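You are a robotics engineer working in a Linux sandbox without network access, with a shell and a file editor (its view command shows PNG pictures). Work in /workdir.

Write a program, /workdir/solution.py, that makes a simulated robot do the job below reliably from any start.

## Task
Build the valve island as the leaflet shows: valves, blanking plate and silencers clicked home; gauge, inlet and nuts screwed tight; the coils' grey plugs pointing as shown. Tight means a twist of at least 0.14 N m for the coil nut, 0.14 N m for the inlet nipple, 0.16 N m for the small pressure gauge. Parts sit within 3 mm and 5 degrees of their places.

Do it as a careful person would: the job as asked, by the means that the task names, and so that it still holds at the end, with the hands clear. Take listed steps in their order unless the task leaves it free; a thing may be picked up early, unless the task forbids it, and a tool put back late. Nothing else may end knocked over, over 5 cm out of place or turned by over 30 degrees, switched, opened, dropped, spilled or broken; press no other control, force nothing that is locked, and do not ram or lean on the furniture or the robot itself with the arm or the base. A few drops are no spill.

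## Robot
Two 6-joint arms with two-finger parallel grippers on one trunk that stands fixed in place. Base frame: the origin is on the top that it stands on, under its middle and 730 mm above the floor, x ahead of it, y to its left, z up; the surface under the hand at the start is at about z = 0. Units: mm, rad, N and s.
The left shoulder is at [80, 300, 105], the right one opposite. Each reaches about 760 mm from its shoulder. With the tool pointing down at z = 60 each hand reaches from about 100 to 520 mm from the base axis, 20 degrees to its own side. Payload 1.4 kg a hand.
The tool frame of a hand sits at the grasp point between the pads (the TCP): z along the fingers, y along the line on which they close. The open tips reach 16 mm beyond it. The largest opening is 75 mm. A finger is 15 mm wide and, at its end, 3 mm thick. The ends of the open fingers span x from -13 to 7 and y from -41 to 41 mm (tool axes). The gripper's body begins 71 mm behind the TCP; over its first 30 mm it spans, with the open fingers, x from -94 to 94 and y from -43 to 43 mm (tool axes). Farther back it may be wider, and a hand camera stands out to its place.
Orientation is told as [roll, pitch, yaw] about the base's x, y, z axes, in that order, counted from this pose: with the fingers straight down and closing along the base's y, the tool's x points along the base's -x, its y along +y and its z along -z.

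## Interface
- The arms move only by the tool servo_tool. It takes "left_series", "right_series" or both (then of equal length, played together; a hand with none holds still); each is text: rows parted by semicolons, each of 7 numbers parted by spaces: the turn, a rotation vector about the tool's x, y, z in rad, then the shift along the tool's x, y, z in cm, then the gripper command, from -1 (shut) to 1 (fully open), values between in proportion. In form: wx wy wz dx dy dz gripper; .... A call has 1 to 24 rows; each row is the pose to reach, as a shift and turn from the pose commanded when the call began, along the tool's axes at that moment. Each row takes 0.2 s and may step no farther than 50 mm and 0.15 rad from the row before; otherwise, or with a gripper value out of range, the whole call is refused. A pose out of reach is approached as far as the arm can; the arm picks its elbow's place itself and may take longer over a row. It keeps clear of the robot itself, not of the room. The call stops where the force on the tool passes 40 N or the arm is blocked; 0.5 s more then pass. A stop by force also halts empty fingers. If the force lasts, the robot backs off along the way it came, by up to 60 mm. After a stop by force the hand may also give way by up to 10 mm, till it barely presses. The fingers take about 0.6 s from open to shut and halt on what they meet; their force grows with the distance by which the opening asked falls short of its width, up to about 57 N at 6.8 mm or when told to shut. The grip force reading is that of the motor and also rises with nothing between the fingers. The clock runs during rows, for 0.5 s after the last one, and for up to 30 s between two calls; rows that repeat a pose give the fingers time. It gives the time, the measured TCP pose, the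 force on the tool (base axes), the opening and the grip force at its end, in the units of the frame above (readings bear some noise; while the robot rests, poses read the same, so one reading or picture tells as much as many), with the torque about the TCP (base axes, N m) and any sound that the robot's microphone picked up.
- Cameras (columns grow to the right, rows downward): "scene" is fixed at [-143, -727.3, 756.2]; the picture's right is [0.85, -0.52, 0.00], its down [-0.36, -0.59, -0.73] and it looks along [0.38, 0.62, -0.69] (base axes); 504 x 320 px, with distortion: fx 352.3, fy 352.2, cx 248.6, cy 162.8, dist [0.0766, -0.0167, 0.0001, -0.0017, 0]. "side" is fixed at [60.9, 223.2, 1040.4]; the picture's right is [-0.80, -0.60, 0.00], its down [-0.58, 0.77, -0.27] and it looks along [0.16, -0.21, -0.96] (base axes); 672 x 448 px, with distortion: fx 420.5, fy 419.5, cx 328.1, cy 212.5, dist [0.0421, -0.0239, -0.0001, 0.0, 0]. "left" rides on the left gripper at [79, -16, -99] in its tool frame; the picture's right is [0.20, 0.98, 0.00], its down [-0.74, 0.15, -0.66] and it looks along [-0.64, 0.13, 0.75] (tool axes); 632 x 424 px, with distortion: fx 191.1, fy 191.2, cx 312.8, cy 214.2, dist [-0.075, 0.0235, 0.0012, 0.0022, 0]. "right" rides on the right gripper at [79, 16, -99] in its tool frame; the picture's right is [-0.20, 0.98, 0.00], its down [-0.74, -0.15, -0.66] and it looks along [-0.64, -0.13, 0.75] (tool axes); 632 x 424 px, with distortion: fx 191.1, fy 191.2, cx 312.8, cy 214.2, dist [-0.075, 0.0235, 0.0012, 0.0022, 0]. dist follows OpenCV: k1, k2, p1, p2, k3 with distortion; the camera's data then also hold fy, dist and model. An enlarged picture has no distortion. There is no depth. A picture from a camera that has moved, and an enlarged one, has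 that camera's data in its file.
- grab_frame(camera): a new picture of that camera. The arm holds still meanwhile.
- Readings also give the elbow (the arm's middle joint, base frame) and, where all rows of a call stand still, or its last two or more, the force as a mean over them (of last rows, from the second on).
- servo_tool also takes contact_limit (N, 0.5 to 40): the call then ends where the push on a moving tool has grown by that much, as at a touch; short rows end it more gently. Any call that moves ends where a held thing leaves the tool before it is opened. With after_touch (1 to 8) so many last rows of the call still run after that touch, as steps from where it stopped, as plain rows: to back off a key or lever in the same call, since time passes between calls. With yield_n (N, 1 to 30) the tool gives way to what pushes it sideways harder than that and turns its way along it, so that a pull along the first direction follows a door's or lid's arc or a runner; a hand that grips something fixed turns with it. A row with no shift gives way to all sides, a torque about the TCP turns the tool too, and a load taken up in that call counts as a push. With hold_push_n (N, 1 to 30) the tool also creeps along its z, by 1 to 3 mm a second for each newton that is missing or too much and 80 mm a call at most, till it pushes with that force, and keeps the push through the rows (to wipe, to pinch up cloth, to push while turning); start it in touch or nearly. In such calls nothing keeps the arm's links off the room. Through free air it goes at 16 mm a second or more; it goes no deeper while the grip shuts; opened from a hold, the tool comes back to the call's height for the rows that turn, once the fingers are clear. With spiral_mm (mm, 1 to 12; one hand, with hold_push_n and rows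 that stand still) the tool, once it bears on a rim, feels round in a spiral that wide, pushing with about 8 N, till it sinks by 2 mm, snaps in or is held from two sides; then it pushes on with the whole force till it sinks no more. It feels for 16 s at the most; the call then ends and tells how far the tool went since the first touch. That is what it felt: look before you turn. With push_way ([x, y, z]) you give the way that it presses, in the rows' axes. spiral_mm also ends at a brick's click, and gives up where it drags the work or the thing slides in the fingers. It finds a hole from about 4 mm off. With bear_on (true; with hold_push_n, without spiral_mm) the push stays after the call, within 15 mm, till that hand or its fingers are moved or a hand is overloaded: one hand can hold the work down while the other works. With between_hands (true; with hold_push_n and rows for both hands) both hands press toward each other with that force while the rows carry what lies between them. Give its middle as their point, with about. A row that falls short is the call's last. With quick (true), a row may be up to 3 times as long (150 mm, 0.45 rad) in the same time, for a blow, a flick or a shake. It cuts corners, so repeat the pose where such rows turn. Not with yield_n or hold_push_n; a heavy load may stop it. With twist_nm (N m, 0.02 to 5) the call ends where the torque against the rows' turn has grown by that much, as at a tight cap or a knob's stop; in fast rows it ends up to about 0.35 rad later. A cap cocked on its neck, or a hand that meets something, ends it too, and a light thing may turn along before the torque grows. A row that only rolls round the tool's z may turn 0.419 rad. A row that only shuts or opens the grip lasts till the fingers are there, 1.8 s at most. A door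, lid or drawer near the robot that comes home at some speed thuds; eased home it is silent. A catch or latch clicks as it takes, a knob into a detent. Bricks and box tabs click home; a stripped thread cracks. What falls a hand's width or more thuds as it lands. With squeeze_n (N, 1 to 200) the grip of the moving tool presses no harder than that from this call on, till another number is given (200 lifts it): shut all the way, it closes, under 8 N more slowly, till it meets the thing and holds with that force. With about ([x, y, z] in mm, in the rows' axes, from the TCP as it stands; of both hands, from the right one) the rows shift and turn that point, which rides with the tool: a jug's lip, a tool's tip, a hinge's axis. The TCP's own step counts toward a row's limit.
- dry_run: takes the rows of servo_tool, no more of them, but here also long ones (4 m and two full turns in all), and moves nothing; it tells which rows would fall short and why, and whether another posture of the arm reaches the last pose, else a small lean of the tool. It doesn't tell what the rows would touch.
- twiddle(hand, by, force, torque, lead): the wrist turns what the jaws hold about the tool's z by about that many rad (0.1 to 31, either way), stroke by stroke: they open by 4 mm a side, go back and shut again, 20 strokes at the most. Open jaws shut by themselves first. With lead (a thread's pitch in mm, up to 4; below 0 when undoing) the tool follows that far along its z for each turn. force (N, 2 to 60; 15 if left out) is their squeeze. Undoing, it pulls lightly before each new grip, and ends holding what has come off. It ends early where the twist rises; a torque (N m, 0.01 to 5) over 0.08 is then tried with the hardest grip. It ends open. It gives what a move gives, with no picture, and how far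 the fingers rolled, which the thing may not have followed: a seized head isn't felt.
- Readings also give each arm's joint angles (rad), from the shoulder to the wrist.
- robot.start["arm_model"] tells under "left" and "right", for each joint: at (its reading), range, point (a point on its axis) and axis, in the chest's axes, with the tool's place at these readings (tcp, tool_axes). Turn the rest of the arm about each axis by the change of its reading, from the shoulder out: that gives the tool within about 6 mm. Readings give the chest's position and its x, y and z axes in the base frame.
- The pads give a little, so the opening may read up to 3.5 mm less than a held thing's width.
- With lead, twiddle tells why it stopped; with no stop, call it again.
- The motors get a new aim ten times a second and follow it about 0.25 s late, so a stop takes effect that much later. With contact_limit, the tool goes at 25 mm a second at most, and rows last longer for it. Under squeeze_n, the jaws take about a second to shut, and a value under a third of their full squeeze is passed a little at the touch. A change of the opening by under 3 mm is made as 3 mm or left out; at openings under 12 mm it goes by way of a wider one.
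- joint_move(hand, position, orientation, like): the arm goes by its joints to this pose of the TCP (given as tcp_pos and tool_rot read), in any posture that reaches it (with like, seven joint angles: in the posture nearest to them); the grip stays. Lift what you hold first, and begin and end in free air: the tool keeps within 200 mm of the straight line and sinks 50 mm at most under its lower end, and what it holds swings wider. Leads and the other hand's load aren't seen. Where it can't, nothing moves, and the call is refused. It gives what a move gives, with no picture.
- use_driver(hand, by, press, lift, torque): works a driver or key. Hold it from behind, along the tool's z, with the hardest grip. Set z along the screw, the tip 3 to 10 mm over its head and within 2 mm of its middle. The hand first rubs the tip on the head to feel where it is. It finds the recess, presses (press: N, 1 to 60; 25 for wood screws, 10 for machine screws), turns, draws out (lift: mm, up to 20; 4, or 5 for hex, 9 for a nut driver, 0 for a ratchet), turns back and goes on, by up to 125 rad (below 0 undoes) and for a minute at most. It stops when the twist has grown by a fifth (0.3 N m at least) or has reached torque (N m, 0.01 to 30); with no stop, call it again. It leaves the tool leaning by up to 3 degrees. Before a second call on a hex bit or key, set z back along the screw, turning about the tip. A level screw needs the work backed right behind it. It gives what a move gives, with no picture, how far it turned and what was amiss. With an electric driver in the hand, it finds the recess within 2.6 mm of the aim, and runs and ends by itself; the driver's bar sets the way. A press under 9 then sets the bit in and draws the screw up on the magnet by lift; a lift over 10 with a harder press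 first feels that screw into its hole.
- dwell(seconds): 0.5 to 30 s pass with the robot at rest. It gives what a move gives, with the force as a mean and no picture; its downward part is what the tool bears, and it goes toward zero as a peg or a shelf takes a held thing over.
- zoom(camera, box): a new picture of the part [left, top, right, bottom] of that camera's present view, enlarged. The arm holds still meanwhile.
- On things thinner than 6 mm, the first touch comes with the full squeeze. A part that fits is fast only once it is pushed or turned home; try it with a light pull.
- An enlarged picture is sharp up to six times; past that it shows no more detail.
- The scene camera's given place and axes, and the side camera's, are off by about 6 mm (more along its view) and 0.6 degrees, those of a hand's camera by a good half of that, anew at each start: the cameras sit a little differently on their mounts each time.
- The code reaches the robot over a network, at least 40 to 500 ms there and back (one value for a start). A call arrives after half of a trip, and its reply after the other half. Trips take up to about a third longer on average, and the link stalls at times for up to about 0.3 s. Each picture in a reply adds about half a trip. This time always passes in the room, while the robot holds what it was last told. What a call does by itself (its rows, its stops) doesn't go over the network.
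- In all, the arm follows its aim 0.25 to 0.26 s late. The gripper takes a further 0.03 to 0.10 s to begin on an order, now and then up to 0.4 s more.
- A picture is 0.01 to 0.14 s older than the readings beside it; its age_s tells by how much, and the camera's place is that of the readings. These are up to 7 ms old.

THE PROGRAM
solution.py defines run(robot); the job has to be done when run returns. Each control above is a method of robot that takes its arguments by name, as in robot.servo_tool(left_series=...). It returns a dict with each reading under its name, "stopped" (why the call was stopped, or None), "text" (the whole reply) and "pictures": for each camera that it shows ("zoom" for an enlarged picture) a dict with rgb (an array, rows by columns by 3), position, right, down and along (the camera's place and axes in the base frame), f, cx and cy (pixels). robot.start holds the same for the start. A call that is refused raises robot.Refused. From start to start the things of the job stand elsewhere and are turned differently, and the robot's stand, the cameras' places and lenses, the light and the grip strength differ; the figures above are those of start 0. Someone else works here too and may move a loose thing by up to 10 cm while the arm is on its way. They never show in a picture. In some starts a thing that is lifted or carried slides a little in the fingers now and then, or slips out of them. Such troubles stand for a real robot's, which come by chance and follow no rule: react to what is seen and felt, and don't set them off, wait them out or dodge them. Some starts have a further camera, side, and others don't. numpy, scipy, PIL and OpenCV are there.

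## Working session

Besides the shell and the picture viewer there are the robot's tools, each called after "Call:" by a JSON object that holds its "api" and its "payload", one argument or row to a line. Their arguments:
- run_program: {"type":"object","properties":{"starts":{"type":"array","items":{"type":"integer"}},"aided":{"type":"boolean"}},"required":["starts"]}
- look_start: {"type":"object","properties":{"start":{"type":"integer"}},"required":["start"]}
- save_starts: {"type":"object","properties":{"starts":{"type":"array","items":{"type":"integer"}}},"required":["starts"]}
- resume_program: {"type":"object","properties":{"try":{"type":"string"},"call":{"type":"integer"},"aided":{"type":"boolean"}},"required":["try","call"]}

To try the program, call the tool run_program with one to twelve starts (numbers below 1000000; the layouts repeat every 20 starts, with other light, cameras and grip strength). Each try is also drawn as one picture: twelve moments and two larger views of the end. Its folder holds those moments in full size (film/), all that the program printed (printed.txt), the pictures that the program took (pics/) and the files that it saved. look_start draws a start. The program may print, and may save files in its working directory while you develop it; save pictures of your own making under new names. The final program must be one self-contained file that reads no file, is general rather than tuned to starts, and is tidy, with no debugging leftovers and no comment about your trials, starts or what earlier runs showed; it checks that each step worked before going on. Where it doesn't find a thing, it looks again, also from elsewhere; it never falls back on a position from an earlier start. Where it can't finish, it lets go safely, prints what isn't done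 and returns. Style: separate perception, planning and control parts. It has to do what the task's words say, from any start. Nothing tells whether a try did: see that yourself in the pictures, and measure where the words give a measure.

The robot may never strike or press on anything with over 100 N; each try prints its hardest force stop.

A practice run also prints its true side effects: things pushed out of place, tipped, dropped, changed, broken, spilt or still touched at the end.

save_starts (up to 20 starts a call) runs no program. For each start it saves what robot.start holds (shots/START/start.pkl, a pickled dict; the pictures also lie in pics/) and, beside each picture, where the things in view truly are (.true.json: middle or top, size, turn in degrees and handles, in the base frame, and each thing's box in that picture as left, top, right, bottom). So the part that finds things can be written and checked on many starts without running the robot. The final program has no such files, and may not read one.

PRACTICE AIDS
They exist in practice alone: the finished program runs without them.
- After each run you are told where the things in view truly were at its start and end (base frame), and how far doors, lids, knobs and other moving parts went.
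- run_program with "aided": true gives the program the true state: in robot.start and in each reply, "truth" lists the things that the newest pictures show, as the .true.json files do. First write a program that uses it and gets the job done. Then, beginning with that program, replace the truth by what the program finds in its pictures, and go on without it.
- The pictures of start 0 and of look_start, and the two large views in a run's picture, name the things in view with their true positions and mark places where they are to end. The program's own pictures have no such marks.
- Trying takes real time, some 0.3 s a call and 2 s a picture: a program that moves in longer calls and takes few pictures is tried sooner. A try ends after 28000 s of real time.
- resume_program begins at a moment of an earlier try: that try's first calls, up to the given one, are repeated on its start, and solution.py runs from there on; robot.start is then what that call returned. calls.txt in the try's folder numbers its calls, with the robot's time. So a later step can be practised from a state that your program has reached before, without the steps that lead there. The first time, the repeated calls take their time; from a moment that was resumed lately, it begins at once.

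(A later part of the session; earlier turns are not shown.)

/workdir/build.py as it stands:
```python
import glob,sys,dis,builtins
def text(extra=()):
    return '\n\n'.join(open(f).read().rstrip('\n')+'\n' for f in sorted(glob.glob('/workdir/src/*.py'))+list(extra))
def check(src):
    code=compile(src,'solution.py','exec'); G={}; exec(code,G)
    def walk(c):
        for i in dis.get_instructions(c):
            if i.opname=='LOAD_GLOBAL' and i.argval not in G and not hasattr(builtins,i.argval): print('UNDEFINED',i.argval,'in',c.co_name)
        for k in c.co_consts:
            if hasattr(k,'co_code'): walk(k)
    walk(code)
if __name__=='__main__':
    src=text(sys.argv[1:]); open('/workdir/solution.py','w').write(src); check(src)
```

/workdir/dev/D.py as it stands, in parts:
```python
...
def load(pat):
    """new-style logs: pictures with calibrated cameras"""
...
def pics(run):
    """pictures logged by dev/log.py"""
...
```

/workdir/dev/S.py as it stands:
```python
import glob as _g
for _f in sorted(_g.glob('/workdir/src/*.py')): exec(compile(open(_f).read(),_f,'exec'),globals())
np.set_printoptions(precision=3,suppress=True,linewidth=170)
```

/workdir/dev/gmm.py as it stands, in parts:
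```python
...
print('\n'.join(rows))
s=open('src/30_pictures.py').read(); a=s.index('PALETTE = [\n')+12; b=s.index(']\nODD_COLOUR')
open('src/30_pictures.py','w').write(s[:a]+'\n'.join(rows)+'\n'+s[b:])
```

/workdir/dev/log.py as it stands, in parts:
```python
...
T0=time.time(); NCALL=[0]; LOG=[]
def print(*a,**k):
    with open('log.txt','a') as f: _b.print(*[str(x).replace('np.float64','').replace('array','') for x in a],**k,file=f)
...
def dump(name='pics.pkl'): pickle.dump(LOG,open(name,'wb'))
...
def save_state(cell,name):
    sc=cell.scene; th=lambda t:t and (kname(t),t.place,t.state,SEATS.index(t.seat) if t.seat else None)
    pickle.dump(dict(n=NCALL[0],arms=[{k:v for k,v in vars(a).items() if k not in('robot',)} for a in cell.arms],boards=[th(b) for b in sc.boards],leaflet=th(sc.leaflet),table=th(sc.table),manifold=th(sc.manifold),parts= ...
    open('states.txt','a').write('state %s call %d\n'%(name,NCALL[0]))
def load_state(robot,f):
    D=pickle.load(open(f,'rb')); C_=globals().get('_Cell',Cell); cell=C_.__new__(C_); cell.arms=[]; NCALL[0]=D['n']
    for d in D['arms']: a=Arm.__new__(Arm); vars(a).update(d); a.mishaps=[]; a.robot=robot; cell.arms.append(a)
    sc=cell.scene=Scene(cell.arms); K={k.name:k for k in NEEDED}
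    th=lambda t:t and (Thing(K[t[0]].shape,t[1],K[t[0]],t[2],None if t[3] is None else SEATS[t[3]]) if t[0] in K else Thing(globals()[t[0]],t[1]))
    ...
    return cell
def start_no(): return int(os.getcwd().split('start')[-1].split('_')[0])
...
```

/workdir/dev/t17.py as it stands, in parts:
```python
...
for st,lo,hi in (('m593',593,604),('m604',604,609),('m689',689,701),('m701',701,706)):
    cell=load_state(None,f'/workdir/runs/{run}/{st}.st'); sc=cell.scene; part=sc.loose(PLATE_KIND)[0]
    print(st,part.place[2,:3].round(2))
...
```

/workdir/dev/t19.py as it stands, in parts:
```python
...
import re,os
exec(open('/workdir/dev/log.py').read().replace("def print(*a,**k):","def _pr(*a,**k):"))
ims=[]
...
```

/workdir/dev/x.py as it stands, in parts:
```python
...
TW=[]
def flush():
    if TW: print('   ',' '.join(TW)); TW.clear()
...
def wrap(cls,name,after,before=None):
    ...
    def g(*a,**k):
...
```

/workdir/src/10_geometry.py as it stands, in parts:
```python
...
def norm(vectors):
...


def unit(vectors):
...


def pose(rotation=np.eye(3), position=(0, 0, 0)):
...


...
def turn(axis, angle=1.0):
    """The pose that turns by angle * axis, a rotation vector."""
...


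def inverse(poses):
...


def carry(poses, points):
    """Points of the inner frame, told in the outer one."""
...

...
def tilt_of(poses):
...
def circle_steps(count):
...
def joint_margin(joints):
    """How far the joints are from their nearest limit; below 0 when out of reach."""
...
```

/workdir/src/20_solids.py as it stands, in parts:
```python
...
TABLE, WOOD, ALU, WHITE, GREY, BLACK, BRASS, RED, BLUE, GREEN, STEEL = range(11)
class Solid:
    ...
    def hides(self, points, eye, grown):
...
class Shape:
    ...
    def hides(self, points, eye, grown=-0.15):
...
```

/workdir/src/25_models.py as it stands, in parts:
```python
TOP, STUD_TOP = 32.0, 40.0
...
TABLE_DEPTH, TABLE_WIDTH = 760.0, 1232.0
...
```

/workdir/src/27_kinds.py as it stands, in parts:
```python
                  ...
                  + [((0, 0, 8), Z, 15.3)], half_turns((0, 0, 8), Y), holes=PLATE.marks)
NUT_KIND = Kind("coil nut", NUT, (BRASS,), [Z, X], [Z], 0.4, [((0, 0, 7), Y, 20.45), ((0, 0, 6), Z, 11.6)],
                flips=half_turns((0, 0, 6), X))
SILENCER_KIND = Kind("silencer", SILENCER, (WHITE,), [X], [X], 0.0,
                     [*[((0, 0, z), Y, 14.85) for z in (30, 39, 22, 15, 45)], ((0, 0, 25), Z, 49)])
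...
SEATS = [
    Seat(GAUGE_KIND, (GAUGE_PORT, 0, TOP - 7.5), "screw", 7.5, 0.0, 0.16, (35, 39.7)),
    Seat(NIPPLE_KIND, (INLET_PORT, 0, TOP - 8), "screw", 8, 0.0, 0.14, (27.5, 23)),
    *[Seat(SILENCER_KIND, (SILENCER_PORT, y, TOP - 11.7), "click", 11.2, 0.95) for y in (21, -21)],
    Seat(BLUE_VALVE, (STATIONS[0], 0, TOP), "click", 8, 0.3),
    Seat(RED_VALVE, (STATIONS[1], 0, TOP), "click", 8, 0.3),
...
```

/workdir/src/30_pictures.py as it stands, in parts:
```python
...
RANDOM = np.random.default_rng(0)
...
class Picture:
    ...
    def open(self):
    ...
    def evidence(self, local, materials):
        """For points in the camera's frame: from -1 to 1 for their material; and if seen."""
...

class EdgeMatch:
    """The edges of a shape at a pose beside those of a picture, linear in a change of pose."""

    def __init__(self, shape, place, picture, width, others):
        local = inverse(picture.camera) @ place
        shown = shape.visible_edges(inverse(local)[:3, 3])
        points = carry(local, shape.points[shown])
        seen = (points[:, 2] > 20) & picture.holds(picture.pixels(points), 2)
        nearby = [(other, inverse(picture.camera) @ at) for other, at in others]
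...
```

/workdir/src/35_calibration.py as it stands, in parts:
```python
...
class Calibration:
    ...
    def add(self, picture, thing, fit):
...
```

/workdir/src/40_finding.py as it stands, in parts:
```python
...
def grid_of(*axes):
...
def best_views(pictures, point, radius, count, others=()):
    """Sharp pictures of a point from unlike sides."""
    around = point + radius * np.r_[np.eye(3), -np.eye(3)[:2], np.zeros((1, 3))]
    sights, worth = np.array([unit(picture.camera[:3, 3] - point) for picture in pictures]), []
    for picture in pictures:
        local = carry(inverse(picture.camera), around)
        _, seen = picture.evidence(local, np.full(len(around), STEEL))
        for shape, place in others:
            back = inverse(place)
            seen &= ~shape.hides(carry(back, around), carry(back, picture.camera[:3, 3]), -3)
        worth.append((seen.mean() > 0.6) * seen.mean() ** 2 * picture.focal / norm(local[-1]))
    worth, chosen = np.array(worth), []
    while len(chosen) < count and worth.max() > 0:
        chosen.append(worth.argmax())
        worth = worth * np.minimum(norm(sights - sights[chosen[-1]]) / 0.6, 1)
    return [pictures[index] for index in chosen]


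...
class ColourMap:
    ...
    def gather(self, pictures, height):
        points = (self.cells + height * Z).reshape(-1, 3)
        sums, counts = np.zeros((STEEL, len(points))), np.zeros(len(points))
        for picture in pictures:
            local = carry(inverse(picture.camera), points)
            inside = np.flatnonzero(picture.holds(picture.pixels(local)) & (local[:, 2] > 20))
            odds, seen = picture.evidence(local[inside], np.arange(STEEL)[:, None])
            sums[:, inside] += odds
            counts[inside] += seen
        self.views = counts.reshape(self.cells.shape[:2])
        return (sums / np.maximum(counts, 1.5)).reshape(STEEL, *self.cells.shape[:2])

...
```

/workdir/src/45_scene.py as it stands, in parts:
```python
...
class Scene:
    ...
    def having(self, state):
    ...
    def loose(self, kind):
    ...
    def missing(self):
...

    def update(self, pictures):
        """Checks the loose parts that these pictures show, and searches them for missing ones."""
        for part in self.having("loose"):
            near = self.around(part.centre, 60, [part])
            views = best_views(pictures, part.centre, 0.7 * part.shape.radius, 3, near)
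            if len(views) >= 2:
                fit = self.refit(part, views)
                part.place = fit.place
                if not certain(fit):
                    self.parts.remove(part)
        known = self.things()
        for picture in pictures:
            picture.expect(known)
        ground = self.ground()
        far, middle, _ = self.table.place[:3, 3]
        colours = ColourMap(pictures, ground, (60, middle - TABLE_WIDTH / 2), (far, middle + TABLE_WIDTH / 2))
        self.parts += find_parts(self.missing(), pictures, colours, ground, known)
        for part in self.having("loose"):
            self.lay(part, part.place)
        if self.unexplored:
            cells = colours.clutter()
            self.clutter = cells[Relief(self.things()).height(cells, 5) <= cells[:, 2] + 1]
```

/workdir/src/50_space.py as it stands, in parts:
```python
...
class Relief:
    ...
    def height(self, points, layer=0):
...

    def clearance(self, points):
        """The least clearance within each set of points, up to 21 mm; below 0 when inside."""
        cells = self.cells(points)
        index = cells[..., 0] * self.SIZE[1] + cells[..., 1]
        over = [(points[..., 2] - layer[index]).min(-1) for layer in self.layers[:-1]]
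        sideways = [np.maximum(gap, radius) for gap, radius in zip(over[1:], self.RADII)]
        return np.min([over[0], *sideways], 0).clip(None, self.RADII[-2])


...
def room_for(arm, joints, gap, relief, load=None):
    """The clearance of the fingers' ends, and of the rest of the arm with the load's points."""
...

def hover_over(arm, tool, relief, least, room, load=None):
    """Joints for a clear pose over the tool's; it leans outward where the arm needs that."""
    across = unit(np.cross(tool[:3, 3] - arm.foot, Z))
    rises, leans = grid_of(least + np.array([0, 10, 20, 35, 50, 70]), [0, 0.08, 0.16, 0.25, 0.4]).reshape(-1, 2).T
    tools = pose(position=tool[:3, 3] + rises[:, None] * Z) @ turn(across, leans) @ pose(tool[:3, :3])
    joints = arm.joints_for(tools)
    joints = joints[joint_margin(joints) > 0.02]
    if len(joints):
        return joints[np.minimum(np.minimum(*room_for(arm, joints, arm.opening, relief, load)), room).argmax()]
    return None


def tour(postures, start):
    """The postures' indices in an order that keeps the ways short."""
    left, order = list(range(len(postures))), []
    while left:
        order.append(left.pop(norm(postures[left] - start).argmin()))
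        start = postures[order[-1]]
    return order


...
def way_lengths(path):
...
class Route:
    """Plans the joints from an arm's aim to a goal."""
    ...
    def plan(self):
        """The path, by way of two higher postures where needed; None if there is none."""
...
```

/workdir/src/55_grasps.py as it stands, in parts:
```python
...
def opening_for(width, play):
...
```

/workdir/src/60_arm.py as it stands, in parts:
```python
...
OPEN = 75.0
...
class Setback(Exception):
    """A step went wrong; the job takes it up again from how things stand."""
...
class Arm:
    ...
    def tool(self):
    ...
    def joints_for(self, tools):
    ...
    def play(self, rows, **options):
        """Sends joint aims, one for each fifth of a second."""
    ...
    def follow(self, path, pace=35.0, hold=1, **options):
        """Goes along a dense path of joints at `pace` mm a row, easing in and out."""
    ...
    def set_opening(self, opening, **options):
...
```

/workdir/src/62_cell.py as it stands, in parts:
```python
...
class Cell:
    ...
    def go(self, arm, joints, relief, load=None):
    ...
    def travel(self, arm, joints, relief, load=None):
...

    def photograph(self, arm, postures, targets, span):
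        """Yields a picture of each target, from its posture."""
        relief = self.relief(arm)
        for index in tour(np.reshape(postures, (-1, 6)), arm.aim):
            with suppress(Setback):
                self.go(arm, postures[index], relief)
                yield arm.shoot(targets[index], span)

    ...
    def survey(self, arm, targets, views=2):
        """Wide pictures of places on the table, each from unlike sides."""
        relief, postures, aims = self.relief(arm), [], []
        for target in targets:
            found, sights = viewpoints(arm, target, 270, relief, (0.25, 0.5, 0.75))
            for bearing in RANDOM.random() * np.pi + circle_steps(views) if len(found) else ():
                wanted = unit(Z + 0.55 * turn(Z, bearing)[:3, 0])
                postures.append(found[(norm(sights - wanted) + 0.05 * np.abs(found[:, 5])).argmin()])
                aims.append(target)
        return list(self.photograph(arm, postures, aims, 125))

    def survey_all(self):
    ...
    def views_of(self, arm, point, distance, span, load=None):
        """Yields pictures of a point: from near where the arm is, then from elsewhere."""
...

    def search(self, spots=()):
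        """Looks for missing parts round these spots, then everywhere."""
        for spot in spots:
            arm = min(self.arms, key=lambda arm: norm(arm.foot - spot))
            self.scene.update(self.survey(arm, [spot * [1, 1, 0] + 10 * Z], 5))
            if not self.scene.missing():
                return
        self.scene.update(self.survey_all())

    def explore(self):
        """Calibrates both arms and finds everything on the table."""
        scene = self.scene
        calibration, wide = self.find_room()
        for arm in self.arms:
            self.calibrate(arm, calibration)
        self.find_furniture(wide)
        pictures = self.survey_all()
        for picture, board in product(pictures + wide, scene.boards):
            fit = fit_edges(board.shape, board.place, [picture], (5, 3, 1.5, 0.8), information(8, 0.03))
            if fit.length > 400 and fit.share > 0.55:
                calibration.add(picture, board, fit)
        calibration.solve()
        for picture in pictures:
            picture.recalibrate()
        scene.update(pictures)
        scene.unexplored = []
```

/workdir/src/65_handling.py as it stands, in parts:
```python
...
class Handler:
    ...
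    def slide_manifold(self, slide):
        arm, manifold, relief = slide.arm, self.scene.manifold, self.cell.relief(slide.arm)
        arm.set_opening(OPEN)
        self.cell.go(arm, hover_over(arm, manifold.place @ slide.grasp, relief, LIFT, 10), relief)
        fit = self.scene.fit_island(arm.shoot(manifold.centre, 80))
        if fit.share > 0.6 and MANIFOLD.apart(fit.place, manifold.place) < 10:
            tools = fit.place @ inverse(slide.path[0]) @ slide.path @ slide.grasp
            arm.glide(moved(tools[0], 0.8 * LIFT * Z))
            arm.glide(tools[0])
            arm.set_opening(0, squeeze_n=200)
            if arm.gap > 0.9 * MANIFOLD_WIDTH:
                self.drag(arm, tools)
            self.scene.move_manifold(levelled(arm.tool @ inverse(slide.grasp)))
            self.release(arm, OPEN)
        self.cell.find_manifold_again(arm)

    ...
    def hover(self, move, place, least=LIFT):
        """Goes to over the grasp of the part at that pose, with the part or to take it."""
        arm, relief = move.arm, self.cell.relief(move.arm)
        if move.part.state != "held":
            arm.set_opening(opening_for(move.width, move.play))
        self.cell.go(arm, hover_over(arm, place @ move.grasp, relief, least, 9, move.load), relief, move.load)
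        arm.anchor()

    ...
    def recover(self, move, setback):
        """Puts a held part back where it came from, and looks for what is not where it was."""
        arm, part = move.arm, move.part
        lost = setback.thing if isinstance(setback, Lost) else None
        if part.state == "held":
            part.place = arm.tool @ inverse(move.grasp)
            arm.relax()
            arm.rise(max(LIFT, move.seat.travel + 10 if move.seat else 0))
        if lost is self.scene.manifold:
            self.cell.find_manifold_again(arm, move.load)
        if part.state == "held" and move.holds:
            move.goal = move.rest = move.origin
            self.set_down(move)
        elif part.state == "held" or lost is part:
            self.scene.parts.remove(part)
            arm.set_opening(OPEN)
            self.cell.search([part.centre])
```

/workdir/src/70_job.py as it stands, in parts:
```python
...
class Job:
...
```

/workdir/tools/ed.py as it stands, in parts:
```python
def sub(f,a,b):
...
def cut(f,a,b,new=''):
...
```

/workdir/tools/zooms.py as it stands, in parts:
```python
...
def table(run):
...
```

```bash
cd /workdir && cp -r src backup/src_045 && PYTHONPATH=tools python - <<'E'
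from ed import *
# --- planning helpers
sub('50_space.py','''    def clearance(self, points):''','''    def hides(self, points, sights):
        """Whether something stands in the way from the points along these directions."""
        rays = points[..., None, :] + np.arange(4, 160, 8)[:, None] * sights[..., None, :]
        return (rays[..., 2] < self.height(rays)).any(-1)

    def clearance(self, points):''')
cut('50_space.py','def hover_over(','def tour(','''def postures_over(arm, tool, least):
    """Joints for ever higher poses over the tool's; upright, or leaning outward to reach farther."""
    across = unit(np.cross(tool[:3, 3] - arm.foot, Z))
    rises, leans = grid_of(least + np.array([0, 10, 20, 35, 50, 70]), [0, 0.08, 0.16, 0.25, 0.4]).reshape(-1, 2).T
    tools = pose(position=tool[:3, 3] + rises[:, None] * Z) @ turn(across, leans) @ pose(tool[:3, :3])
    joints = arm.joints_for(tools)
    return joints[joint_margin(joints) > 0.02]


def hover_over(arm, tool, relief, least, room, load=None):
    """The lowest posture over the tool's pose that has this much room, or else the roomiest."""
    joints = postures_over(arm, tool, least)
    if len(joints):
        return joints[np.minimum(np.minimum(*room_for(arm, joints, arm.opening, relief, load)), room).argmax()]
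    return None


''')
# --- perception
sub('30_pictures.py','''class EdgeMatch:''','''def hidden_by(things, points, eye, grown):
    hidden = np.zeros(len(points), bool)
    for shape, place in things:
        back = inverse(place)
        hidden |= shape.hides(carry(back, points), carry(back, eye), grown)
    return hidden


def colours_in_place(shape, place, picture, others):
    """Of the area that the others leave in view: how much has the right colours, and all of it."""
    (points, materials, areas), eye = shape.looks, picture.camera[:3, 3]
    sight = (shape.SIGHTS @ (carry(inverse(place), eye) - shape.centre)).argmax()
    points, materials = carry(place, points[sight]), materials[sight]
    odds, seen = picture.evidence(carry(inverse(picture.camera), points), materials)
    seen &= (materials != STEEL) & ~hidden_by(others, points, eye, 1.0)
    return areas[sight] * np.array([(odds * seen).mean(), seen.mean()])


class EdgeMatch:''')
sub('40_finding.py','''        for shape, place in others:
            back = inverse(place)
            seen &= ~shape.hides(carry(back, around), carry(back, picture.camera[:3, 3]), -3)
''','''        seen &= ~hidden_by(others, around, picture.camera[:3, 3], -3)
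''')
sub('40_finding.py','worth.max() > 0','worth.max(initial=0) > 0')
sub('40_finding.py','''        self.views = counts.reshape(self.cells.shape[:2])
''','')
sub('45_scene.py','''    def update(self, pictures):''','''    def blind_spots(self, pictures):
        """Spots that cover what these pictures leave unseen within the arms' reach, nearest the manifold first."""
        ground, feet = self.ground(), np.array([foot.place[:3, 3] for foot in self.feet])
        cells = grid_of(np.arange(100, 600, 10.0), np.arange(30 - TABLE_WIDTH / 2, TABLE_WIDTH / 2 - 20, 10), [0.0])
        cells = cells.reshape(-1, 3) + self.table.place[1, 3] * Y
        cells[:, 2] = ground.height(cells) + 8
        out = norm(cells[:, None] - feet).min(1)
        cells, views = cells[(out > 100) & (out < 530) & (cells[:, 2] < 60)], 0
        for picture in pictures:
            _, seen = picture.evidence(carry(inverse(picture.camera), cells), STEEL)
            views += seen & ~ground.hides(cells, unit(picture.camera[:3, 3] - cells))
        cells, spots = cells[np.broadcast_to(views, len(cells)) < 3], []
        while len(cells):
            spots.append(cells[(norm(cells - self.manifold.centre) + 40 * RANDOM.random(len(cells))).argmin()])
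            cells = cells[norm(cells - spots[-1]) > 90]
        return spots

    def update(self, pictures):''')
# --- cell
sub('62_cell.py','''    def photograph(self''','''    def set_opening(self, arm, opening):
        """Gives the empty hand another opening, at a height where its fingers meet nothing on their way."""
        relief, postures = self.relief(arm), np.vstack([arm.aim, postures_over(arm, arm.tool, 10)])
        room = np.min([room_for(arm, postures, gap, relief) for gap in np.linspace(arm.gap, opening, 8)], (0, 1))
        chosen = np.minimum(room, 4).argmax()
        if chosen:
            self.travel(arm, postures[chosen], relief)
        arm.set_opening(opening)

    def photograph(self''')
sub('62_cell.py','''            for bearing in RANDOM.random() * np.pi + circle_steps(views) if len(found) else ():
                wanted = unit(Z + 0.55 * turn(Z, bearing)[:3, 0])
                postures.append(found[(norm(sights - wanted) + 0.05 * np.abs(found[:, 5])).argmin()])
''','''            costs = 0.05 * np.abs(found[:, 5]) + 2 * relief.hides(target, sights)
            for bearing in RANDOM.random() * np.pi + circle_steps(views) if len(found) else ():
                best = (costs + norm(sights - unit(Z + 0.55 * turn(Z, bearing)[:3, 0]))).argmin()
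                costs += 0.5 * (norm(sights - sights[best]) < 0.2)
                postures.append(found[best])
''')
cut('62_cell.py','    def search(self','    def explore(','''    def look_round(self, spots):
        """Searches round one spot after the other; tells if no part is missing then."""
        for spot in spots:
            near, far = sorted(self.arms, key=lambda arm: norm(arm.foot - spot))
            self.scene.update(self.survey(near, [spot], 5) or self.survey(far, [spot], 5))
            if not self.scene.missing():
                return True
        return False

    def search(self, spots=()):
        """Looks for missing parts under these spots, then everywhere, then where that look didn't get to."""
        if not self.look_round([spot * [1, 1, 0] + 10 * Z for spot in spots]):
            pictures = self.survey_all()
            self.scene.update(pictures)
            if self.scene.missing():
                self.look_round(self.scene.blind_spots(pictures))

''')
sub('65_handling.py','''        arm.set_opening(OPEN)
        self.cell.go(arm, hover_over(arm, manifold''','''        self.cell.set_opening(arm, OPEN)
        self.cell.go(arm, hover_over(arm, manifold''')
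sub('65_handling.py','''            arm.set_opening(opening_for(move.width, move.play))
        self.cell.go''','''            self.cell.set_opening(arm, opening_for(move.width, move.play))
        self.cell.go''')
sub('65_handling.py','''            self.scene.parts.remove(part)
            arm.set_opening(OPEN)
''','''            self.cell.set_opening(arm, OPEN)
            self.scene.parts.remove(part)
''')
E
grep -n "\.views\b" src/*.py; sed -n 1,58p src/20_solids.py; cat dev/sum.py
```

```text
# ======================================================================================
# Geometry: solid models
# ======================================================================================

# STEEL stands for all that has no colour of its own: polished metal, holes, print.
TABLE, WOOD, ALU, WHITE, GREY, BLACK, BRASS, RED, BLUE, GREEN, STEEL = range(11)


class Solid:
    """A convex piece of one material."""

    def __init__(self, corners, material):
        self.corners, self.material = np.asarray(corners, float), material
        hull = ConvexHull(self.corners)
        normals = hull.equations[:, :3]
        self.triangles, self.normals = self.corners[hull.simplices], normals
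        self.planes = np.unique(hull.equations.round(5), axis=0)
        self.centre, self.volume = self.corners.mean(0), hull.volume
        self.radius = norm(self.corners - self.centre).max()
        edges = {}
        for face, (corner_ids, others) in enumerate(zip(hull.simplices, hull.neighbors)):
            for opposite, other in enumerate(others):
                if other > face and normals[face] @ normals[other] < 0.9999:
                    edges[tuple(sorted(np.delete(corner_ids, opposite)))] = (face, other)
        self.edges = [(*self.corners[list(ends)], *normals[list(faces)])
                      for ends, faces in sorted(edges.items())]

    def depth(self, points):
        """How far points lie inside; outside, at most their distance, below 0."""
        return -(points @ self.planes[:, :3].T + self.planes[:, 3]).max(-1)

    def hides(self, points, eye, grown):
        hidden = np.zeros(len(points), bool)
        rays = eye - points
        along = np.clip(((self.centre - points) * rays).sum(1) / (rays * rays).sum(1), 0, 1)
        near = norm(points + along[:, None] * rays - self.centre) < self.radius + max(grown, 0)
        if near.any():
            gap = points[near] @ self.planes[:, :3].T + self.planes[:, 3] - grown
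            rate = rays[near] @ self.planes[:, :3].T
            rate[np.abs(rate) < 1e-9] = 1e-9
            enter = np.where(rate < 0, -gap / rate, 0).max(1).clip(0)
            hidden[near] = enter < np.where(rate > 0, -gap / rate, 1).min(1).clip(None, 1)
        return hidden


class Mark:
    """A flat convex patch on a face: a hole's mouth, a label."""

    def __init__(self, outline, place, material):
        self.outline, self.place, self.material = np.asarray(outline, float), place, material
        corners, normal = carry(place, np.c_[outline, np.zeros(len(outline))]), place[:3, 2]
        self.edges = [(*ends, normal, normal) for ends in zip(corners, np.roll(corners, -1, 0))]

    def covers(self, points):
        local = carry(inverse(self.place), points)
        planes = ConvexHull(self.outline).equations
        inside = (local[:, :2] @ planes[:, :2].T + planes[:, 2]).max(1) < 0
        return inside & (np.abs(local[:, 2]) < 0.3)
"""short digest of the logs of a run: only what is unusual"""
import sys,glob,re
for d in sorted(glob.glob('/workdir/runs/%s_start*'%sys.argv[1])):
    T=re.sub(r'<\d+ head[^>]*> ?','',open(d+'/log.txt').read())
    T=re.sub(r'<<(\d+) stopped in row \d+ \(\w+ hand\): the held thing left[^>]*>>',r'LEFT',T)
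    T=re.sub(r'<<(\d+) the \w+ tool went[^>]*>>|<<\d+ >>','',T)
    T=re.sub(r'the \w+ arm was stopped: stopped in row \d+ \(\w+ hand\): the held thing left.*','slip',T)
    L=T.split('\n'); print('==',d.split('/')[-1], sum(' stage ' in l for l in L),'stagings',sum(l.startswith('slid') for l in L),'slides'); head=''; out=[]; yaws=[]; last=None
    def say(s):
        global last
        if head!=last: out.append('\n '+head[:22].strip()+':'); last=head
        out.append(s)
    for l in L:
        if re.match(r'\[\d+ t',l): head=re.sub(r' t\d+\]',']',l); continue
        n=len(re.findall(r'\(-?\d',l))
        if l.startswith('    '):
            l=re.sub(r'(\d\.\d:-?\d+ ?|LEFT ){3,}',lambda m:'%dx%s '%(len(m[0].split()),m[0].split()[-1]),l).strip()
            if re.search(r'FEEL|ISLAND 0\.[0-4]|stop|thud|crack|HELD 0\.[0-3]|gap.*gap|seated.*seated|DRIFT|REFUSED|<<',l) or n>7 or '-a' in sys.argv: say('{'+l[:int(sys.argv[2]) if sys.argv[2:] and sys.argv[2].isdigit() else 300]+'}')
        elif re.match(r'check coil seated [^a-y]*yaw[-\d.]+$',l): yaws.append(l.split('yaw')[1])
        elif l.startswith(('slid','   found','  GO FAILED slip')) or not l.strip(): pass
        elif l.startswith(('END','The valve')): out.append('\n '*l.startswith('The')+l+(' yaws '+' '.join(yaws))*l.startswith('END'))
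        elif l.startswith('  searched'): say('S'+('!'+l.split('missing')[1])*('missing []' not in l))
        else: say(re.sub(r'^[a-z ]+: (the [a-z ]+ (is|lies) )?','',l.strip())[:200]+';')
    print(' '.join(out).lstrip('\n'))
```

```bash
cd /workdir && cat > dev/drop.py <<'E'
# fault injection: lets carried parts fall; extra looks at the island
DROP=np.random.default_rng(start_no()); DROPPED=Counter(); MOVE=[None]; AUD=[]
PDROP={'coil nut':.8,'coil':.4,'silencer':.4}
wrap(Job,'perform',lambda *a:0,lambda J,m:MOVE.__setitem__(0,m))
_travel=Cell.travel
def travel(self,arm,joints,relief,load=None):
    m=MOVE[0]
    if load is not None and joints is not None and m.seat and not DROPPED[id(m.seat)] and sys._getframe(3).f_code.co_name=='hover':
        DROPPED[id(m.seat)]+=1
        if DROP.random()<PDROP.get(m.part.kind.name,.3):
            path=Route(arm,joints,relief,load).plan()
            if path is not None:
                g=way_lengths(path); k=max(2,np.searchsorted(g,g[-1]*(1-DROP.random()**2*.8))-1)
                arm.follow(path[:k],20.,hold=0)
                at=carry(inverse(self.scene.manifold.place),carry(arm.tool@inverse(m.grasp),m.part.shape.centre))
                arm.opening=min(arm.gap+9,75); arm.follow(path[k-1:k+8],20.,hold=1); arm.opening=0; arm.play([arm.aim]*2)
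                raise Setback('TEST DROP at %s'%at.round())
    return _travel(self,arm,joints,relief,load)
Cell.travel=travel
def _srch(r,b,c,*a):
    m=MOVE[0]
    if not m: return
    inv=inverse(c.scene.manifold.place)
    print('   now',[(carry(inv,p.centre).round(),round(np.degrees(tilt_of(p.place)))) for p in c.scene.loose(m.part.kind)])
    try:
        T=c.arms[0].robot.grab_frame(camera='scene').get('truth',[])
        print('   true',[carry(inv,np.array(t['middle'],float)).round() for t in T if m.part.kind.name.split()[-1]==t['name'].split()[-1] and 'middle' in t])
    except Exception as e: print('   truth?',e)
wrap(Cell,'search',_srch)
wrap(Scene,'blind_spots',lambda r,b,*a:print('   blind',len(r)))
_fill=Job.fill; FAILED=set()
def fill(J,seat):
    if id(seat) in FAILED or seat.at[2]>TOP+1 and not any(p.seat.at[0]==seat.at[0] and seat.at[2]-35<p.seat.at[2]<seat.at[2] for p in J.scene.having('fitted')): return
    try: _fill(J,seat)
    except Stuck as e: flush(); print('STUCK',e); FAILED.add(id(seat)); save_state(J.cell,'x%d'%NCALL[0]); return
    with suppress(Setback):
        for P in J.cell.views_of(MOVE[0].arm,J.scene.manifold.centre,240,150):
            AUD.append((P.n,J.scene.manifold.place.copy(),[SEATS.index(p.seat) for p in J.scene.having('fitted')]))
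    pickle.dump(AUD,open('aud.pkl','wb'))
Job.fill=fill
def _so(r,b,c,arm,o):
    if NCALL[0]-b>1: TW.append('ROSE')
wrap(Cell,'set_opening',_so,lambda *a:NCALL[0])
E
python build.py dev/log.py dev/x.py dev/drop.py; cat > dev/t18.py <<'E'
from D import *
exec(open('/workdir/dev/log.py').read().replace("def print(*a,**k):","def _pr(*a,**k):"))
run='044_start102'
L=pics(run); S=[l for l in L if l['by']=='photograph'][20:52]; print([l['n'] for l in S])
for st in ('a','s10'):
    cell=load_state(None,f'/workdir/runs/{run}/{st}.st'); sc=cell.scene
    t=time.time(); b=sc.blind_spots([l['P'] for l in S]); print(time.time()-t,len(b),np.round(b).astype(int).tolist(),sc.manifold.centre, sc.table.place[:2,3])
    print(len(sc.blind_spots([])))
    for arm in cell.arms:
        arm.set_opening=lambda o:0; cell.travel=lambda *a:print('travel')
        t=time.time(); cell.set_opening(arm,19); print(time.time()-t,arm.gap)
    t=time.time(); sc.update([]); print(time.time()-t)
E
cd dev && python t18.py; python -c "
import json;print(json.dumps(json.load(open('/workdir/shots/0/pics/000_scene.true.json')))[:600])"
```

```text
[73, 75, 77, 79, 81, 83, 85, 87, 89, 91, 93, 95, 97, 99, 101, 103, 106, 108, 110, 112, 114, 116, 118, 120, 122, 124, 126, 129, 131, 133, 135, 137]
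0.659989595413208 13 [[150, -99, 14], [380, -129, 14], [100, 21, 8], [120, -209, 20], [150, -349, 8], [100, 201, 20], [510, 161, 8], [570, -269, 8], [180, -499, 8], [100, -549, 8], [110, 461, 8], [470, 471, 8], [160, 541, 8]] [242.94 -84.79  15.18] [681.97 -22.96]
67
0.12730050086975098 74.5
0.13562417030334473 75.1
0.6824252605438232
0.20541095733642578 15 [[190, -39, 40], [110, 1, 8], [260, -99, 40], [120, -99, 8], [120, 91, 8], [110, -209, 20], [110, 201, 20], [150, -359, 8], [500, 161, 8], [570, -269, 8], [180, -499, 8], [100, 441, 8], [100, -549, 8], [150, 531, 8], [470, 481, 8]] [203.4  -37.14  15.18] [681.97 -22.96]
67
0.1331634521484375 49.3
0.11681175231933594 64.6
0.21657991409301758
{"time_s": 0.0, "things": [{"name": "valve manifold", "centre": [238.0, -82.0, 20.0], "size": [292.0, 100.0, 40.0], "yaw": -2.0, "tilt": 0, "foot_top_z": [0.0, 40.0], "box": [192, 151, 291, 201]}, {"name": "solenoid coil", "centre": [421.0, 224.0, 23.0], "size": [24.0, 44.0, 28.0], "yaw": -171.0, "tilt": 0, "foot_top_z": [9.0, 37.0], "box": [237, 96, 249, 106]}, {"name": "solenoid coil", "centre": [364.0, 167.0, 23.0], "size": [24.0, 44.0, 28.0], "yaw": 113.0, "tilt": 0, "foot_top_z": [9.0, 37.0], "box": [232, 107, 244, 119]}, {"name": "solenoid coil", "centre": [463.0, 109.0, 17.0], "size": [Traceback (most recent call last):
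  File "/workdir/build.py", line 13, in <module>
    src=text(sys.argv[1:]); open('/workdir/solution.py','w').write(src); check(src)
                                                                         ~~~~~^^^^^
  File "/workdir/build.py", line 5, in check
    code=compile(src,'solution.py','exec'); G={}; exec(code,G)
                                                  ~~~~^^^^^^^^
  File "solution.py", line 3152, in <module>
    DROP=np.random.default_rng(start_no()); DROPPED=Counter(); MOVE=[None]; AUD=[]
                               ~~~~~~~~^^
  File "solution.py", line 3044, in start_no
    def start_no(): return int(os.getcwd().split('start')[-1].split('_')[0])
                           ~~~^^^^^^^^^^^^^^^^^^^^^^^^^^^^^^^^^^^^^^^^^^^^^^
ValueError: invalid literal for int() with base 10: '/workdir'
```

```bash
cd /workdir && sed -i "s/default_rng(start_no())/default_rng()/; s/t\['middle'\]/t['centre']/; s/ and 'middle' in t//" dev/drop.py && python build.py dev/log.py dev/x.py dev/drop.py
```

```text
(no output)
```

Call:
{"api": "run_program", "payload": {
  "starts": [1110,1113,1101,1105,1107,1118],
  "aided": true
}}

```text
start 1110: the program ran to its end; ended at 2989 s after 1484 calls; force stops 0; side effects: none; picture: runs/049_start1110/film.png
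truly, at the start (base frame, mm): valve manifold middle [232.0, 6.0, 20.0], turned 139.0 degrees; solenoid coil middle [404.0, 426.0, 23.0], turned -50.0 degrees; solenoid coil middle [361.0, 363.0, 23.0], turned -162.0 degrees; solenoid coil middle [443.0, 278.0, 23.0], turned 3.0 degrees; blue valve middle [247.0, 237.0, 22.0], turned 166.0 degrees; coil nut middle [252.0, -191.0, 10.0], turned -171.0 degrees; red valve middle [205.0, 434.0, 22.0], turned 90.0 degrees; coil nut middle [211.0, -161.0, 6.0], turned -68.0 degrees; green valve middle [273.0, 310.0, 43.0], turned -90.0 degrees; coil nut middle [339.0, -393.0, 15.0], turned -5.0 degrees; blanking plate middle [443.0, -260.0, 17.0], turned -124.0 degrees; silencer middle [450.0, -414.0, 17.0], turned 82.0 degrees; silencer middle [422.0, -208.0, 17.0], turned 172.0 degrees; inlet nipple middle [338.0, -235.0, 19.0], turned -5.0 degrees; small pressure gauge middle [286.0, -390.0, 27.0], turned 174.0 degrees; valve board middle [318.0, 310.0, 10.0], turned -90.0 degrees
truly, at the end (base frame, mm): valve manifold middle [231.0, 19.0, 20.0], turned 145.0 degrees; solenoid coil middle [245.0, -18.0, 76.0], turned 145.0 degrees; solenoid coil middle [280.0, -42.0, 76.0], turned 145.0 degrees; solenoid coil middle [177.0, 30.0, 76.0], turned 145.0 degrees; blue valve middle [292.0, -24.0, 66.0], turned 145.0 degrees; coil nut middle [250.0, -12.0, 96.0], turned 11.0 degrees; red valve middle [258.0, 0.0, 66.0], turned 145.0 degrees; coil nut middle [284.0, -36.0, 96.0], turned 42.0 degrees; green valve middle [190.0, 48.0, 66.0], turned 145.0 degrees; coil nut middle [181.0, 37.0, 96.0], turned 107.0 degrees; blanking plate middle [224.0, 24.0, 40.0], turned -35.0 degrees; silencer middle [171.0, 87.0,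 45.0], turned 42.0 degrees; silencer middle [147.0, 52.0, 45.0], turned -60.0 degrees; inlet nipple middle [130.0, 90.0, 45.0], turned -66.0 degrees; small pressure gauge middle [331.0, -51.0, 42.0], turned -12.0 degrees; fittings board middle [323.0, -324.0, 13.0], turned -84.0 degrees

start 1113: the program ran to its end; ended at 8572 s after 4934 calls; force stops 0; side effects: none; picture: runs/049_start1113/film.png
truly, at the start (base frame, mm): valve manifold middle [224.0, -122.0, 20.0], turned 175.0 degrees; solenoid coil middle [381.0, 246.0, 23.0], turned -116.0 degrees; solenoid coil middle [357.0, 139.0, 23.0], turned -179.0 degrees; solenoid coil middle [316.0, 252.0, 23.0], turned 97.0 degrees; blue valve middle [249.0, 64.0, 22.0], turned -4.0 degrees; coil nut middle [161.0, -397.0, 15.0], turned -24.0 degrees; red valve middle [171.0, 209.0, 22.0], turned -147.0 degrees; coil nut middle [221.0, -368.0, 15.0], turned -152.0 degrees; green valve middle [235.0, 162.0, 43.0], turned -93.0 degrees; coil nut middle [384.0, -357.0, 15.0], turned 82.0 degrees; blanking plate middle [240.0, -581.0, 17.0], turned -158.0 degrees; silencer middle [302.0, -576.0, 17.0], turned -175.0 degrees; silencer middle [320.0, -315.0, 10.0], turned 176.0 degrees; inlet nipple middle [293.0, -488.0, 19.0], turned 169.0 degrees; small pressure gauge middle [374.0, -444.0, 27.0], turned -56.0 degrees; fittings board middle [264.0, -460.0, 13.0], turned -87.0 degrees
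truly, at the end (base frame, mm): valve manifold middle [242.0, -59.0, 20.0], turned -173.0 degrees; solenoid coil middle [319.0, -72.0, 76.0], turned -173.0 degrees; solenoid coil middle [277.0, -77.0, 76.0], turned -172.0 degrees; solenoid coil middle [193.0, -86.0, 76.0], turned -172.0 degrees; blue valve middle [316.0, -50.0, 66.0], turned -173.0 degrees; coil nut middle [294.0, -46.0, 43.0], turned -77.0 degrees; red valve middle [274.0, -55.0, 66.0], turned -173.0 degrees; coil nut middle [318.0, -64.0, 96.0], turned 25.0 degrees; green valve middle [191.0, -65.0, 66.0], turned -173.0 degrees; coil nut middle [276.0, -69.0, 96.0], turned -177.0 degrees; blanking plate middle [233.0, -60.0, 40.0], turned -173.0 degrees; silencer middle [152.0, -48.0, 45.0], turned 47.0 degrees; silencer middle [156.0, -89.0, 45.0], turned 162.0 degrees; inlet nipple middle [118.0, -73.0, 45.0], turned -24.0 degrees; small pressure gauge middle [363.0, -45.0, 42.0], turned -5.0 degrees; black hose middle [261.0, 347.0, 4.0]

start 1101: the program ran to its end; ended at 10575 s after 4584 calls; force stops 0; side effects: none; picture: runs/049_start1101/film.png
truly, at the start (base frame, mm): valve manifold middle [344.0, -73.0, 20.0], turned 175.0 degrees; solenoid coil middle [397.0, 311.0, 23.0], turned -124.0 degrees; solenoid coil middle [441.0, 134.0, 23.0], turned 107.0 degrees; solenoid coil middle [503.0, 363.0, 12.0], turned 4.0 degrees; blue valve middle [343.0, 119.0, 22.0], turned -113.0 degrees; coil nut middle [292.0, -363.0, 15.0], turned 150.0 degrees; red valve middle [256.0, 329.0, 22.0], turned -177.0 degrees; coil nut middle [248.0, -387.0, 15.0], turned -170.0 degrees; green valve middle [320.0, 215.0, 43.0], turned -90.0 degrees; coil nut middle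 [492.0, -461.0, 15.0], turned -103.0 degrees; blanking plate middle [388.0, -282.0, 17.0], turned 42.0 degrees; silencer middle [455.0, -437.0, 17.0], turned -121.0 degrees; silencer middle [480.0, -299.0, 17.0], turned -85.0 degrees; inlet nipple middle [408.0, -520.0, 19.0], turned -150.0 degrees; small pressure gauge middle [478.0, -383.0, 27.0], turned 43.0 degrees; valve board middle [365.0, 215.0, 10.0], turned -90.0 degrees
truly, at the end (base frame, mm): valve manifold middle [302.0, -31.0, 20.0], turned -169.0 degrees; solenoid coil middle [380.0, -39.0, 76.0], turned -169.0 degrees; solenoid coil middle [338.0, -47.0, 76.0], turned -170.0 degrees; solenoid coil middle [256.0, -62.0, 76.0], turned -169.0 degrees; blue valve middle [376.0, -17.0, 66.0], turned -169.0 degrees; coil nut middle [378.0, -31.0, 96.0], turned -120.0 degrees; red valve middle [334.0, -25.0, 66.0], turned -169.0 degrees; coil nut middle [254.0, -55.0, 96.0], turned -114.0 degrees; green valve middle [252.0, -41.0, 66.0], turned -169.0 degrees; coil nut middle [337.0, -39.0, 96.0], turned -142.0 degrees; blanking plate middle [293.0, -33.0, 40.0], turned -169.0 degrees; silencer middle [211.0, -27.0, 45.0], turned 68.0 degrees; silencer middle [219.0, -69.0, 45.0], turned 53.0 degrees; inlet nipple middle [181.0, 36.0, 21.0], turned 59.0 degrees; small pressure gauge middle [180.0, -55.0, 41.0], turned 63.0 degrees; black plug middle [256.0, 379.0, 7.0], turned 90.0 degrees

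start 1105: the program ran to its end; ended at 3438 s after 1847 calls; force stops 0; side effects: none; picture: runs/049_start1105/film.png
truly, at the start (base frame, mm): valve manifold middle [246.0, -3.0, 20.0], turned -141.0 degrees; solenoid coil middle [392.0, 214.0, 23.0], turned 46.0 degrees; solenoid coil middle [378.0, 303.0, 23.0], turned 131.0 degrees; solenoid coil middle [310.0, 270.0, 23.0], turned -89.0 degrees; blue valve middle [242.0, 218.0, 22.0], turned -79.0 degrees; coil nut middle [232.0, -222.0, 15.0], turned -90.0 degrees; red valve middle [206.0, 392.0, 22.0], turned -173.0 degrees; coil nut middle [161.0, -210.0, 15.0], turned -18.0 degrees; green valve middle [234.0, 304.0, 43.0], turned -88.0 degrees; coil nut middle [215.0, -366.0, 15.0], turned -99.0 degrees; blanking plate middle [229.0, -439.0, 15.0], turned 24.0 degrees; silencer middle [369.0, -349.0, 17.0], turned -135.0 degrees; silencer middle [388.0, -390.0, 17.0], turned -1.0 degrees; inlet nipple middle [427.0, -238.0, 10.0], turned -151.0 degrees; small pressure gauge middle [314.0, -122.0, 18.0], turned -112.0 degrees; valve board middle [279.0, 305.0, 10.0], turned -88.0 degrees
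truly, at the end (base frame, mm): valve manifold middle [244.0, 19.0, 20.0], turned 154.0 degrees; solenoid coil middle [189.0, 22.0, 76.0], turned 153.0 degrees; solenoid coil middle [303.0, -33.0, 76.0], turned 158.0 degrees; solenoid coil middle [265.0, -15.0, 76.0], turned 156.0 degrees; blue valve middle [312.0, -13.0, 66.0], turned 154.0 degrees; coil nut middle [306.0, -26.0, 96.0], turned 21.0 degrees; red valve middle [274.0, 5.0, 66.0], turned 154.0 degrees; coil nut middle [192.0, 29.0, 96.0], turned 113.0 degrees; green valve middle [198.0, 41.0, 66.0], turned 154.0 degrees; coil nut middle [268.0, -8.0, 96.0], turned 23.0 degrees; blanking plate middle [236.0, 23.0, 40.0], turned 154.0 degrees; silencer middle [174.0, 76.0, 45.0], turned -101.0 degrees; silencer middle [156.0, 39.0, 45.0], turned 40.0 degrees; inlet nipple middle [133.0, 73.0, 45.0], turned 4.0 degrees; small pressure gauge middle [354.0, -34.0, 42.0], turned 104.0 degrees; fittings board middle [265.0, -305.0, 13.0], turned -90.0 degrees

start 1107: the program ran to its end; ended at 5344 s after 2144 calls; force stops 0; side effects: none; picture: runs/049_start1107/film.png
truly, at the start (base frame, mm): valve manifold middle [284.0, 45.0, 20.0], turned -13.0 degrees; solenoid coil middle [438.0, 242.0, 23.0], turned -5.0 degrees; solenoid coil middle [369.0, 482.0, 16.0], turned 76.0 degrees; solenoid coil middle [513.0, 221.0, 12.0], turned -96.0 degrees; blue valve middle [320.0, 245.0, 43.0], turned -90.0 degrees; coil nut middle [310.0, -189.0, 15.0], turned 83.0 degrees; red valve middle [260.0, 438.0, 22.0], turned 116.0 degrees; coil nut middle [310.0, -152.0, 6.0], turned 71.0 degrees; green valve middle [320.0, 315.0, 43.0], turned -90.0 degrees; coil nut middle [339.0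, -320.0, 15.0], turned -94.0 degrees; blanking plate middle [331.0, -451.0, 13.0], turned -95.0 degrees; silencer middle [490.0, -306.0, 17.0], turned 177.0 degrees; silencer middle [377.0, -319.0, 17.0], turned 5.0 degrees; inlet nipple middle [386.0, -380.0, 19.0], turned 151.0 degrees; small pressure gauge middle [504.0, -425.0, 18.0], turned 41.0 degrees; fittings board middle [365.0, -305.0, 13.0], turned -90.0 degrees
truly, at the end (base frame, mm): valve manifold middle [254.0, -7.0, 20.0], turned -31.0 degrees; solenoid coil middle [201.0, 50.0, 76.0], turned -31.0 degrees; solenoid coil middle [237.0, 28.0, 76.0], turned -30.0 degrees; solenoid coil middle [309.0, -15.0, 76.0], turned -32.0 degrees; blue valve middle [189.0, 31.0, 66.0], turned -31.0 degrees; coil nut middle [196.0, 43.0, 96.0], turned 71.0 degrees; red valve middle [226.0, 10.0, 66.0], turned -31.0 degrees; coil nut middle [232.0, 22.0, 100.0], turned -127.0 degrees; green valve middle [297.0, -33.0, 66.0], turned -32.0 degrees; coil nut middle [305.0, -21.0, 96.0], turned 88.0 degrees; blanking plate middle [261.0, -12.0, 40.0], turned -31.0 degrees; silencer middle [340.0, -34.0, 45.0], turned -71.0 degrees; silencer middle [318.0, -70.0, 45.0], turned -49.0 degrees; inlet nipple middle [360.0, -71.0, 45.0], turned -121.0 degrees; small pressure gauge middle [149.0, 55.0, 42.0], turned 94.0 degrees; fittings board middle [365.0, -305.0, 13.0], turned -90.0 degrees

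start 1118: the program ran to its end; ended at 3900 s after 2072 calls; force stops 0; side effects: none; picture: runs/049_start1118/film.png
truly, at the start (base frame, mm): valve manifold middle [291.0, -67.0, 20.0], turned 177.0 degrees; solenoid coil middle [470.0, 360.0, 16.0], turned 34.0 degrees; solenoid coil middle [405.0, 363.0, 15.0], turned 106.0 degrees; solenoid coil middle [386.0, 160.0, 23.0], turned 100.0 degrees; blue valve middle [293.0, 167.0, 22.0], turned 132.0 degrees; coil nut middle [268.0, -306.0, 15.0], turned -59.0 degrees; red valve middle [281.0, 314.0, 22.0], turned 10.0 degrees; coil nut middle [269.0, -370.0, 15.0], turned 13.0 degrees; green valve middle [332.0, 69.0, 17.0], turned -90.0 degrees; coil nut middle [363.0, -301.0, 15.0], turned 43.0 degrees; blanking plate middle [307.0, -527.0, 16.0], turned 32.0 degrees; silencer middle [382.0, -456.0, 17.0], turned 94.0 degrees; silencer middle [540.0, -317.0, 8.0], turned -48.0 degrees; inlet nipple middle [325.0, -447.0, 19.0], turned 173.0 degrees; small pressure gauge middle [529.0, -396.0, 20.0], turned -87.0 degrees; valve board middle [365.0, 215.0, 10.0], turned -90.0 degrees
truly, at the end (base frame, mm): valve manifold middle [219.0, 18.0, 20.0], turned 146.0 degrees; solenoid coil middle [164.0, 28.0, 76.0], turned 146.0 degrees; solenoid coil middle [234.0, -19.0, 76.0], turned 146.0 degrees; solenoid coil middle [269.0, -42.0, 76.0], turned 145.0 degrees; blue valve middle [282.0, -24.0, 66.0], turned 146.0 degrees; coil nut middle [169.0, 35.0, 96.0], turned 110.0 degrees; red valve middle [247.0, 0.0, 66.0], turned 146.0 degrees; coil nut middle [239.0, -12.0, 96.0], turned -82.0 degrees; green valve middle [177.0, 46.0, 66.0], turned 146.0 degrees; coil nut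 middle [274.0, -35.0, 96.0], turned 33.0 degrees; blanking plate middle [212.0, 23.0, 40.0], turned 147.0 degrees; silencer middle [134.0, 49.0, 45.0], turned -6.0 degrees; silencer middle [205.0, 50.0, 40.0], turned 146.0 degrees; inlet nipple middle [116.0, 87.0, 45.0], turned 117.0 degrees; small pressure gauge middle [321.0, -50.0, 42.0], turned -121.0 degrees; black plug middle [255.0, 379.0, 7.0], turned 90.0 degrees
```

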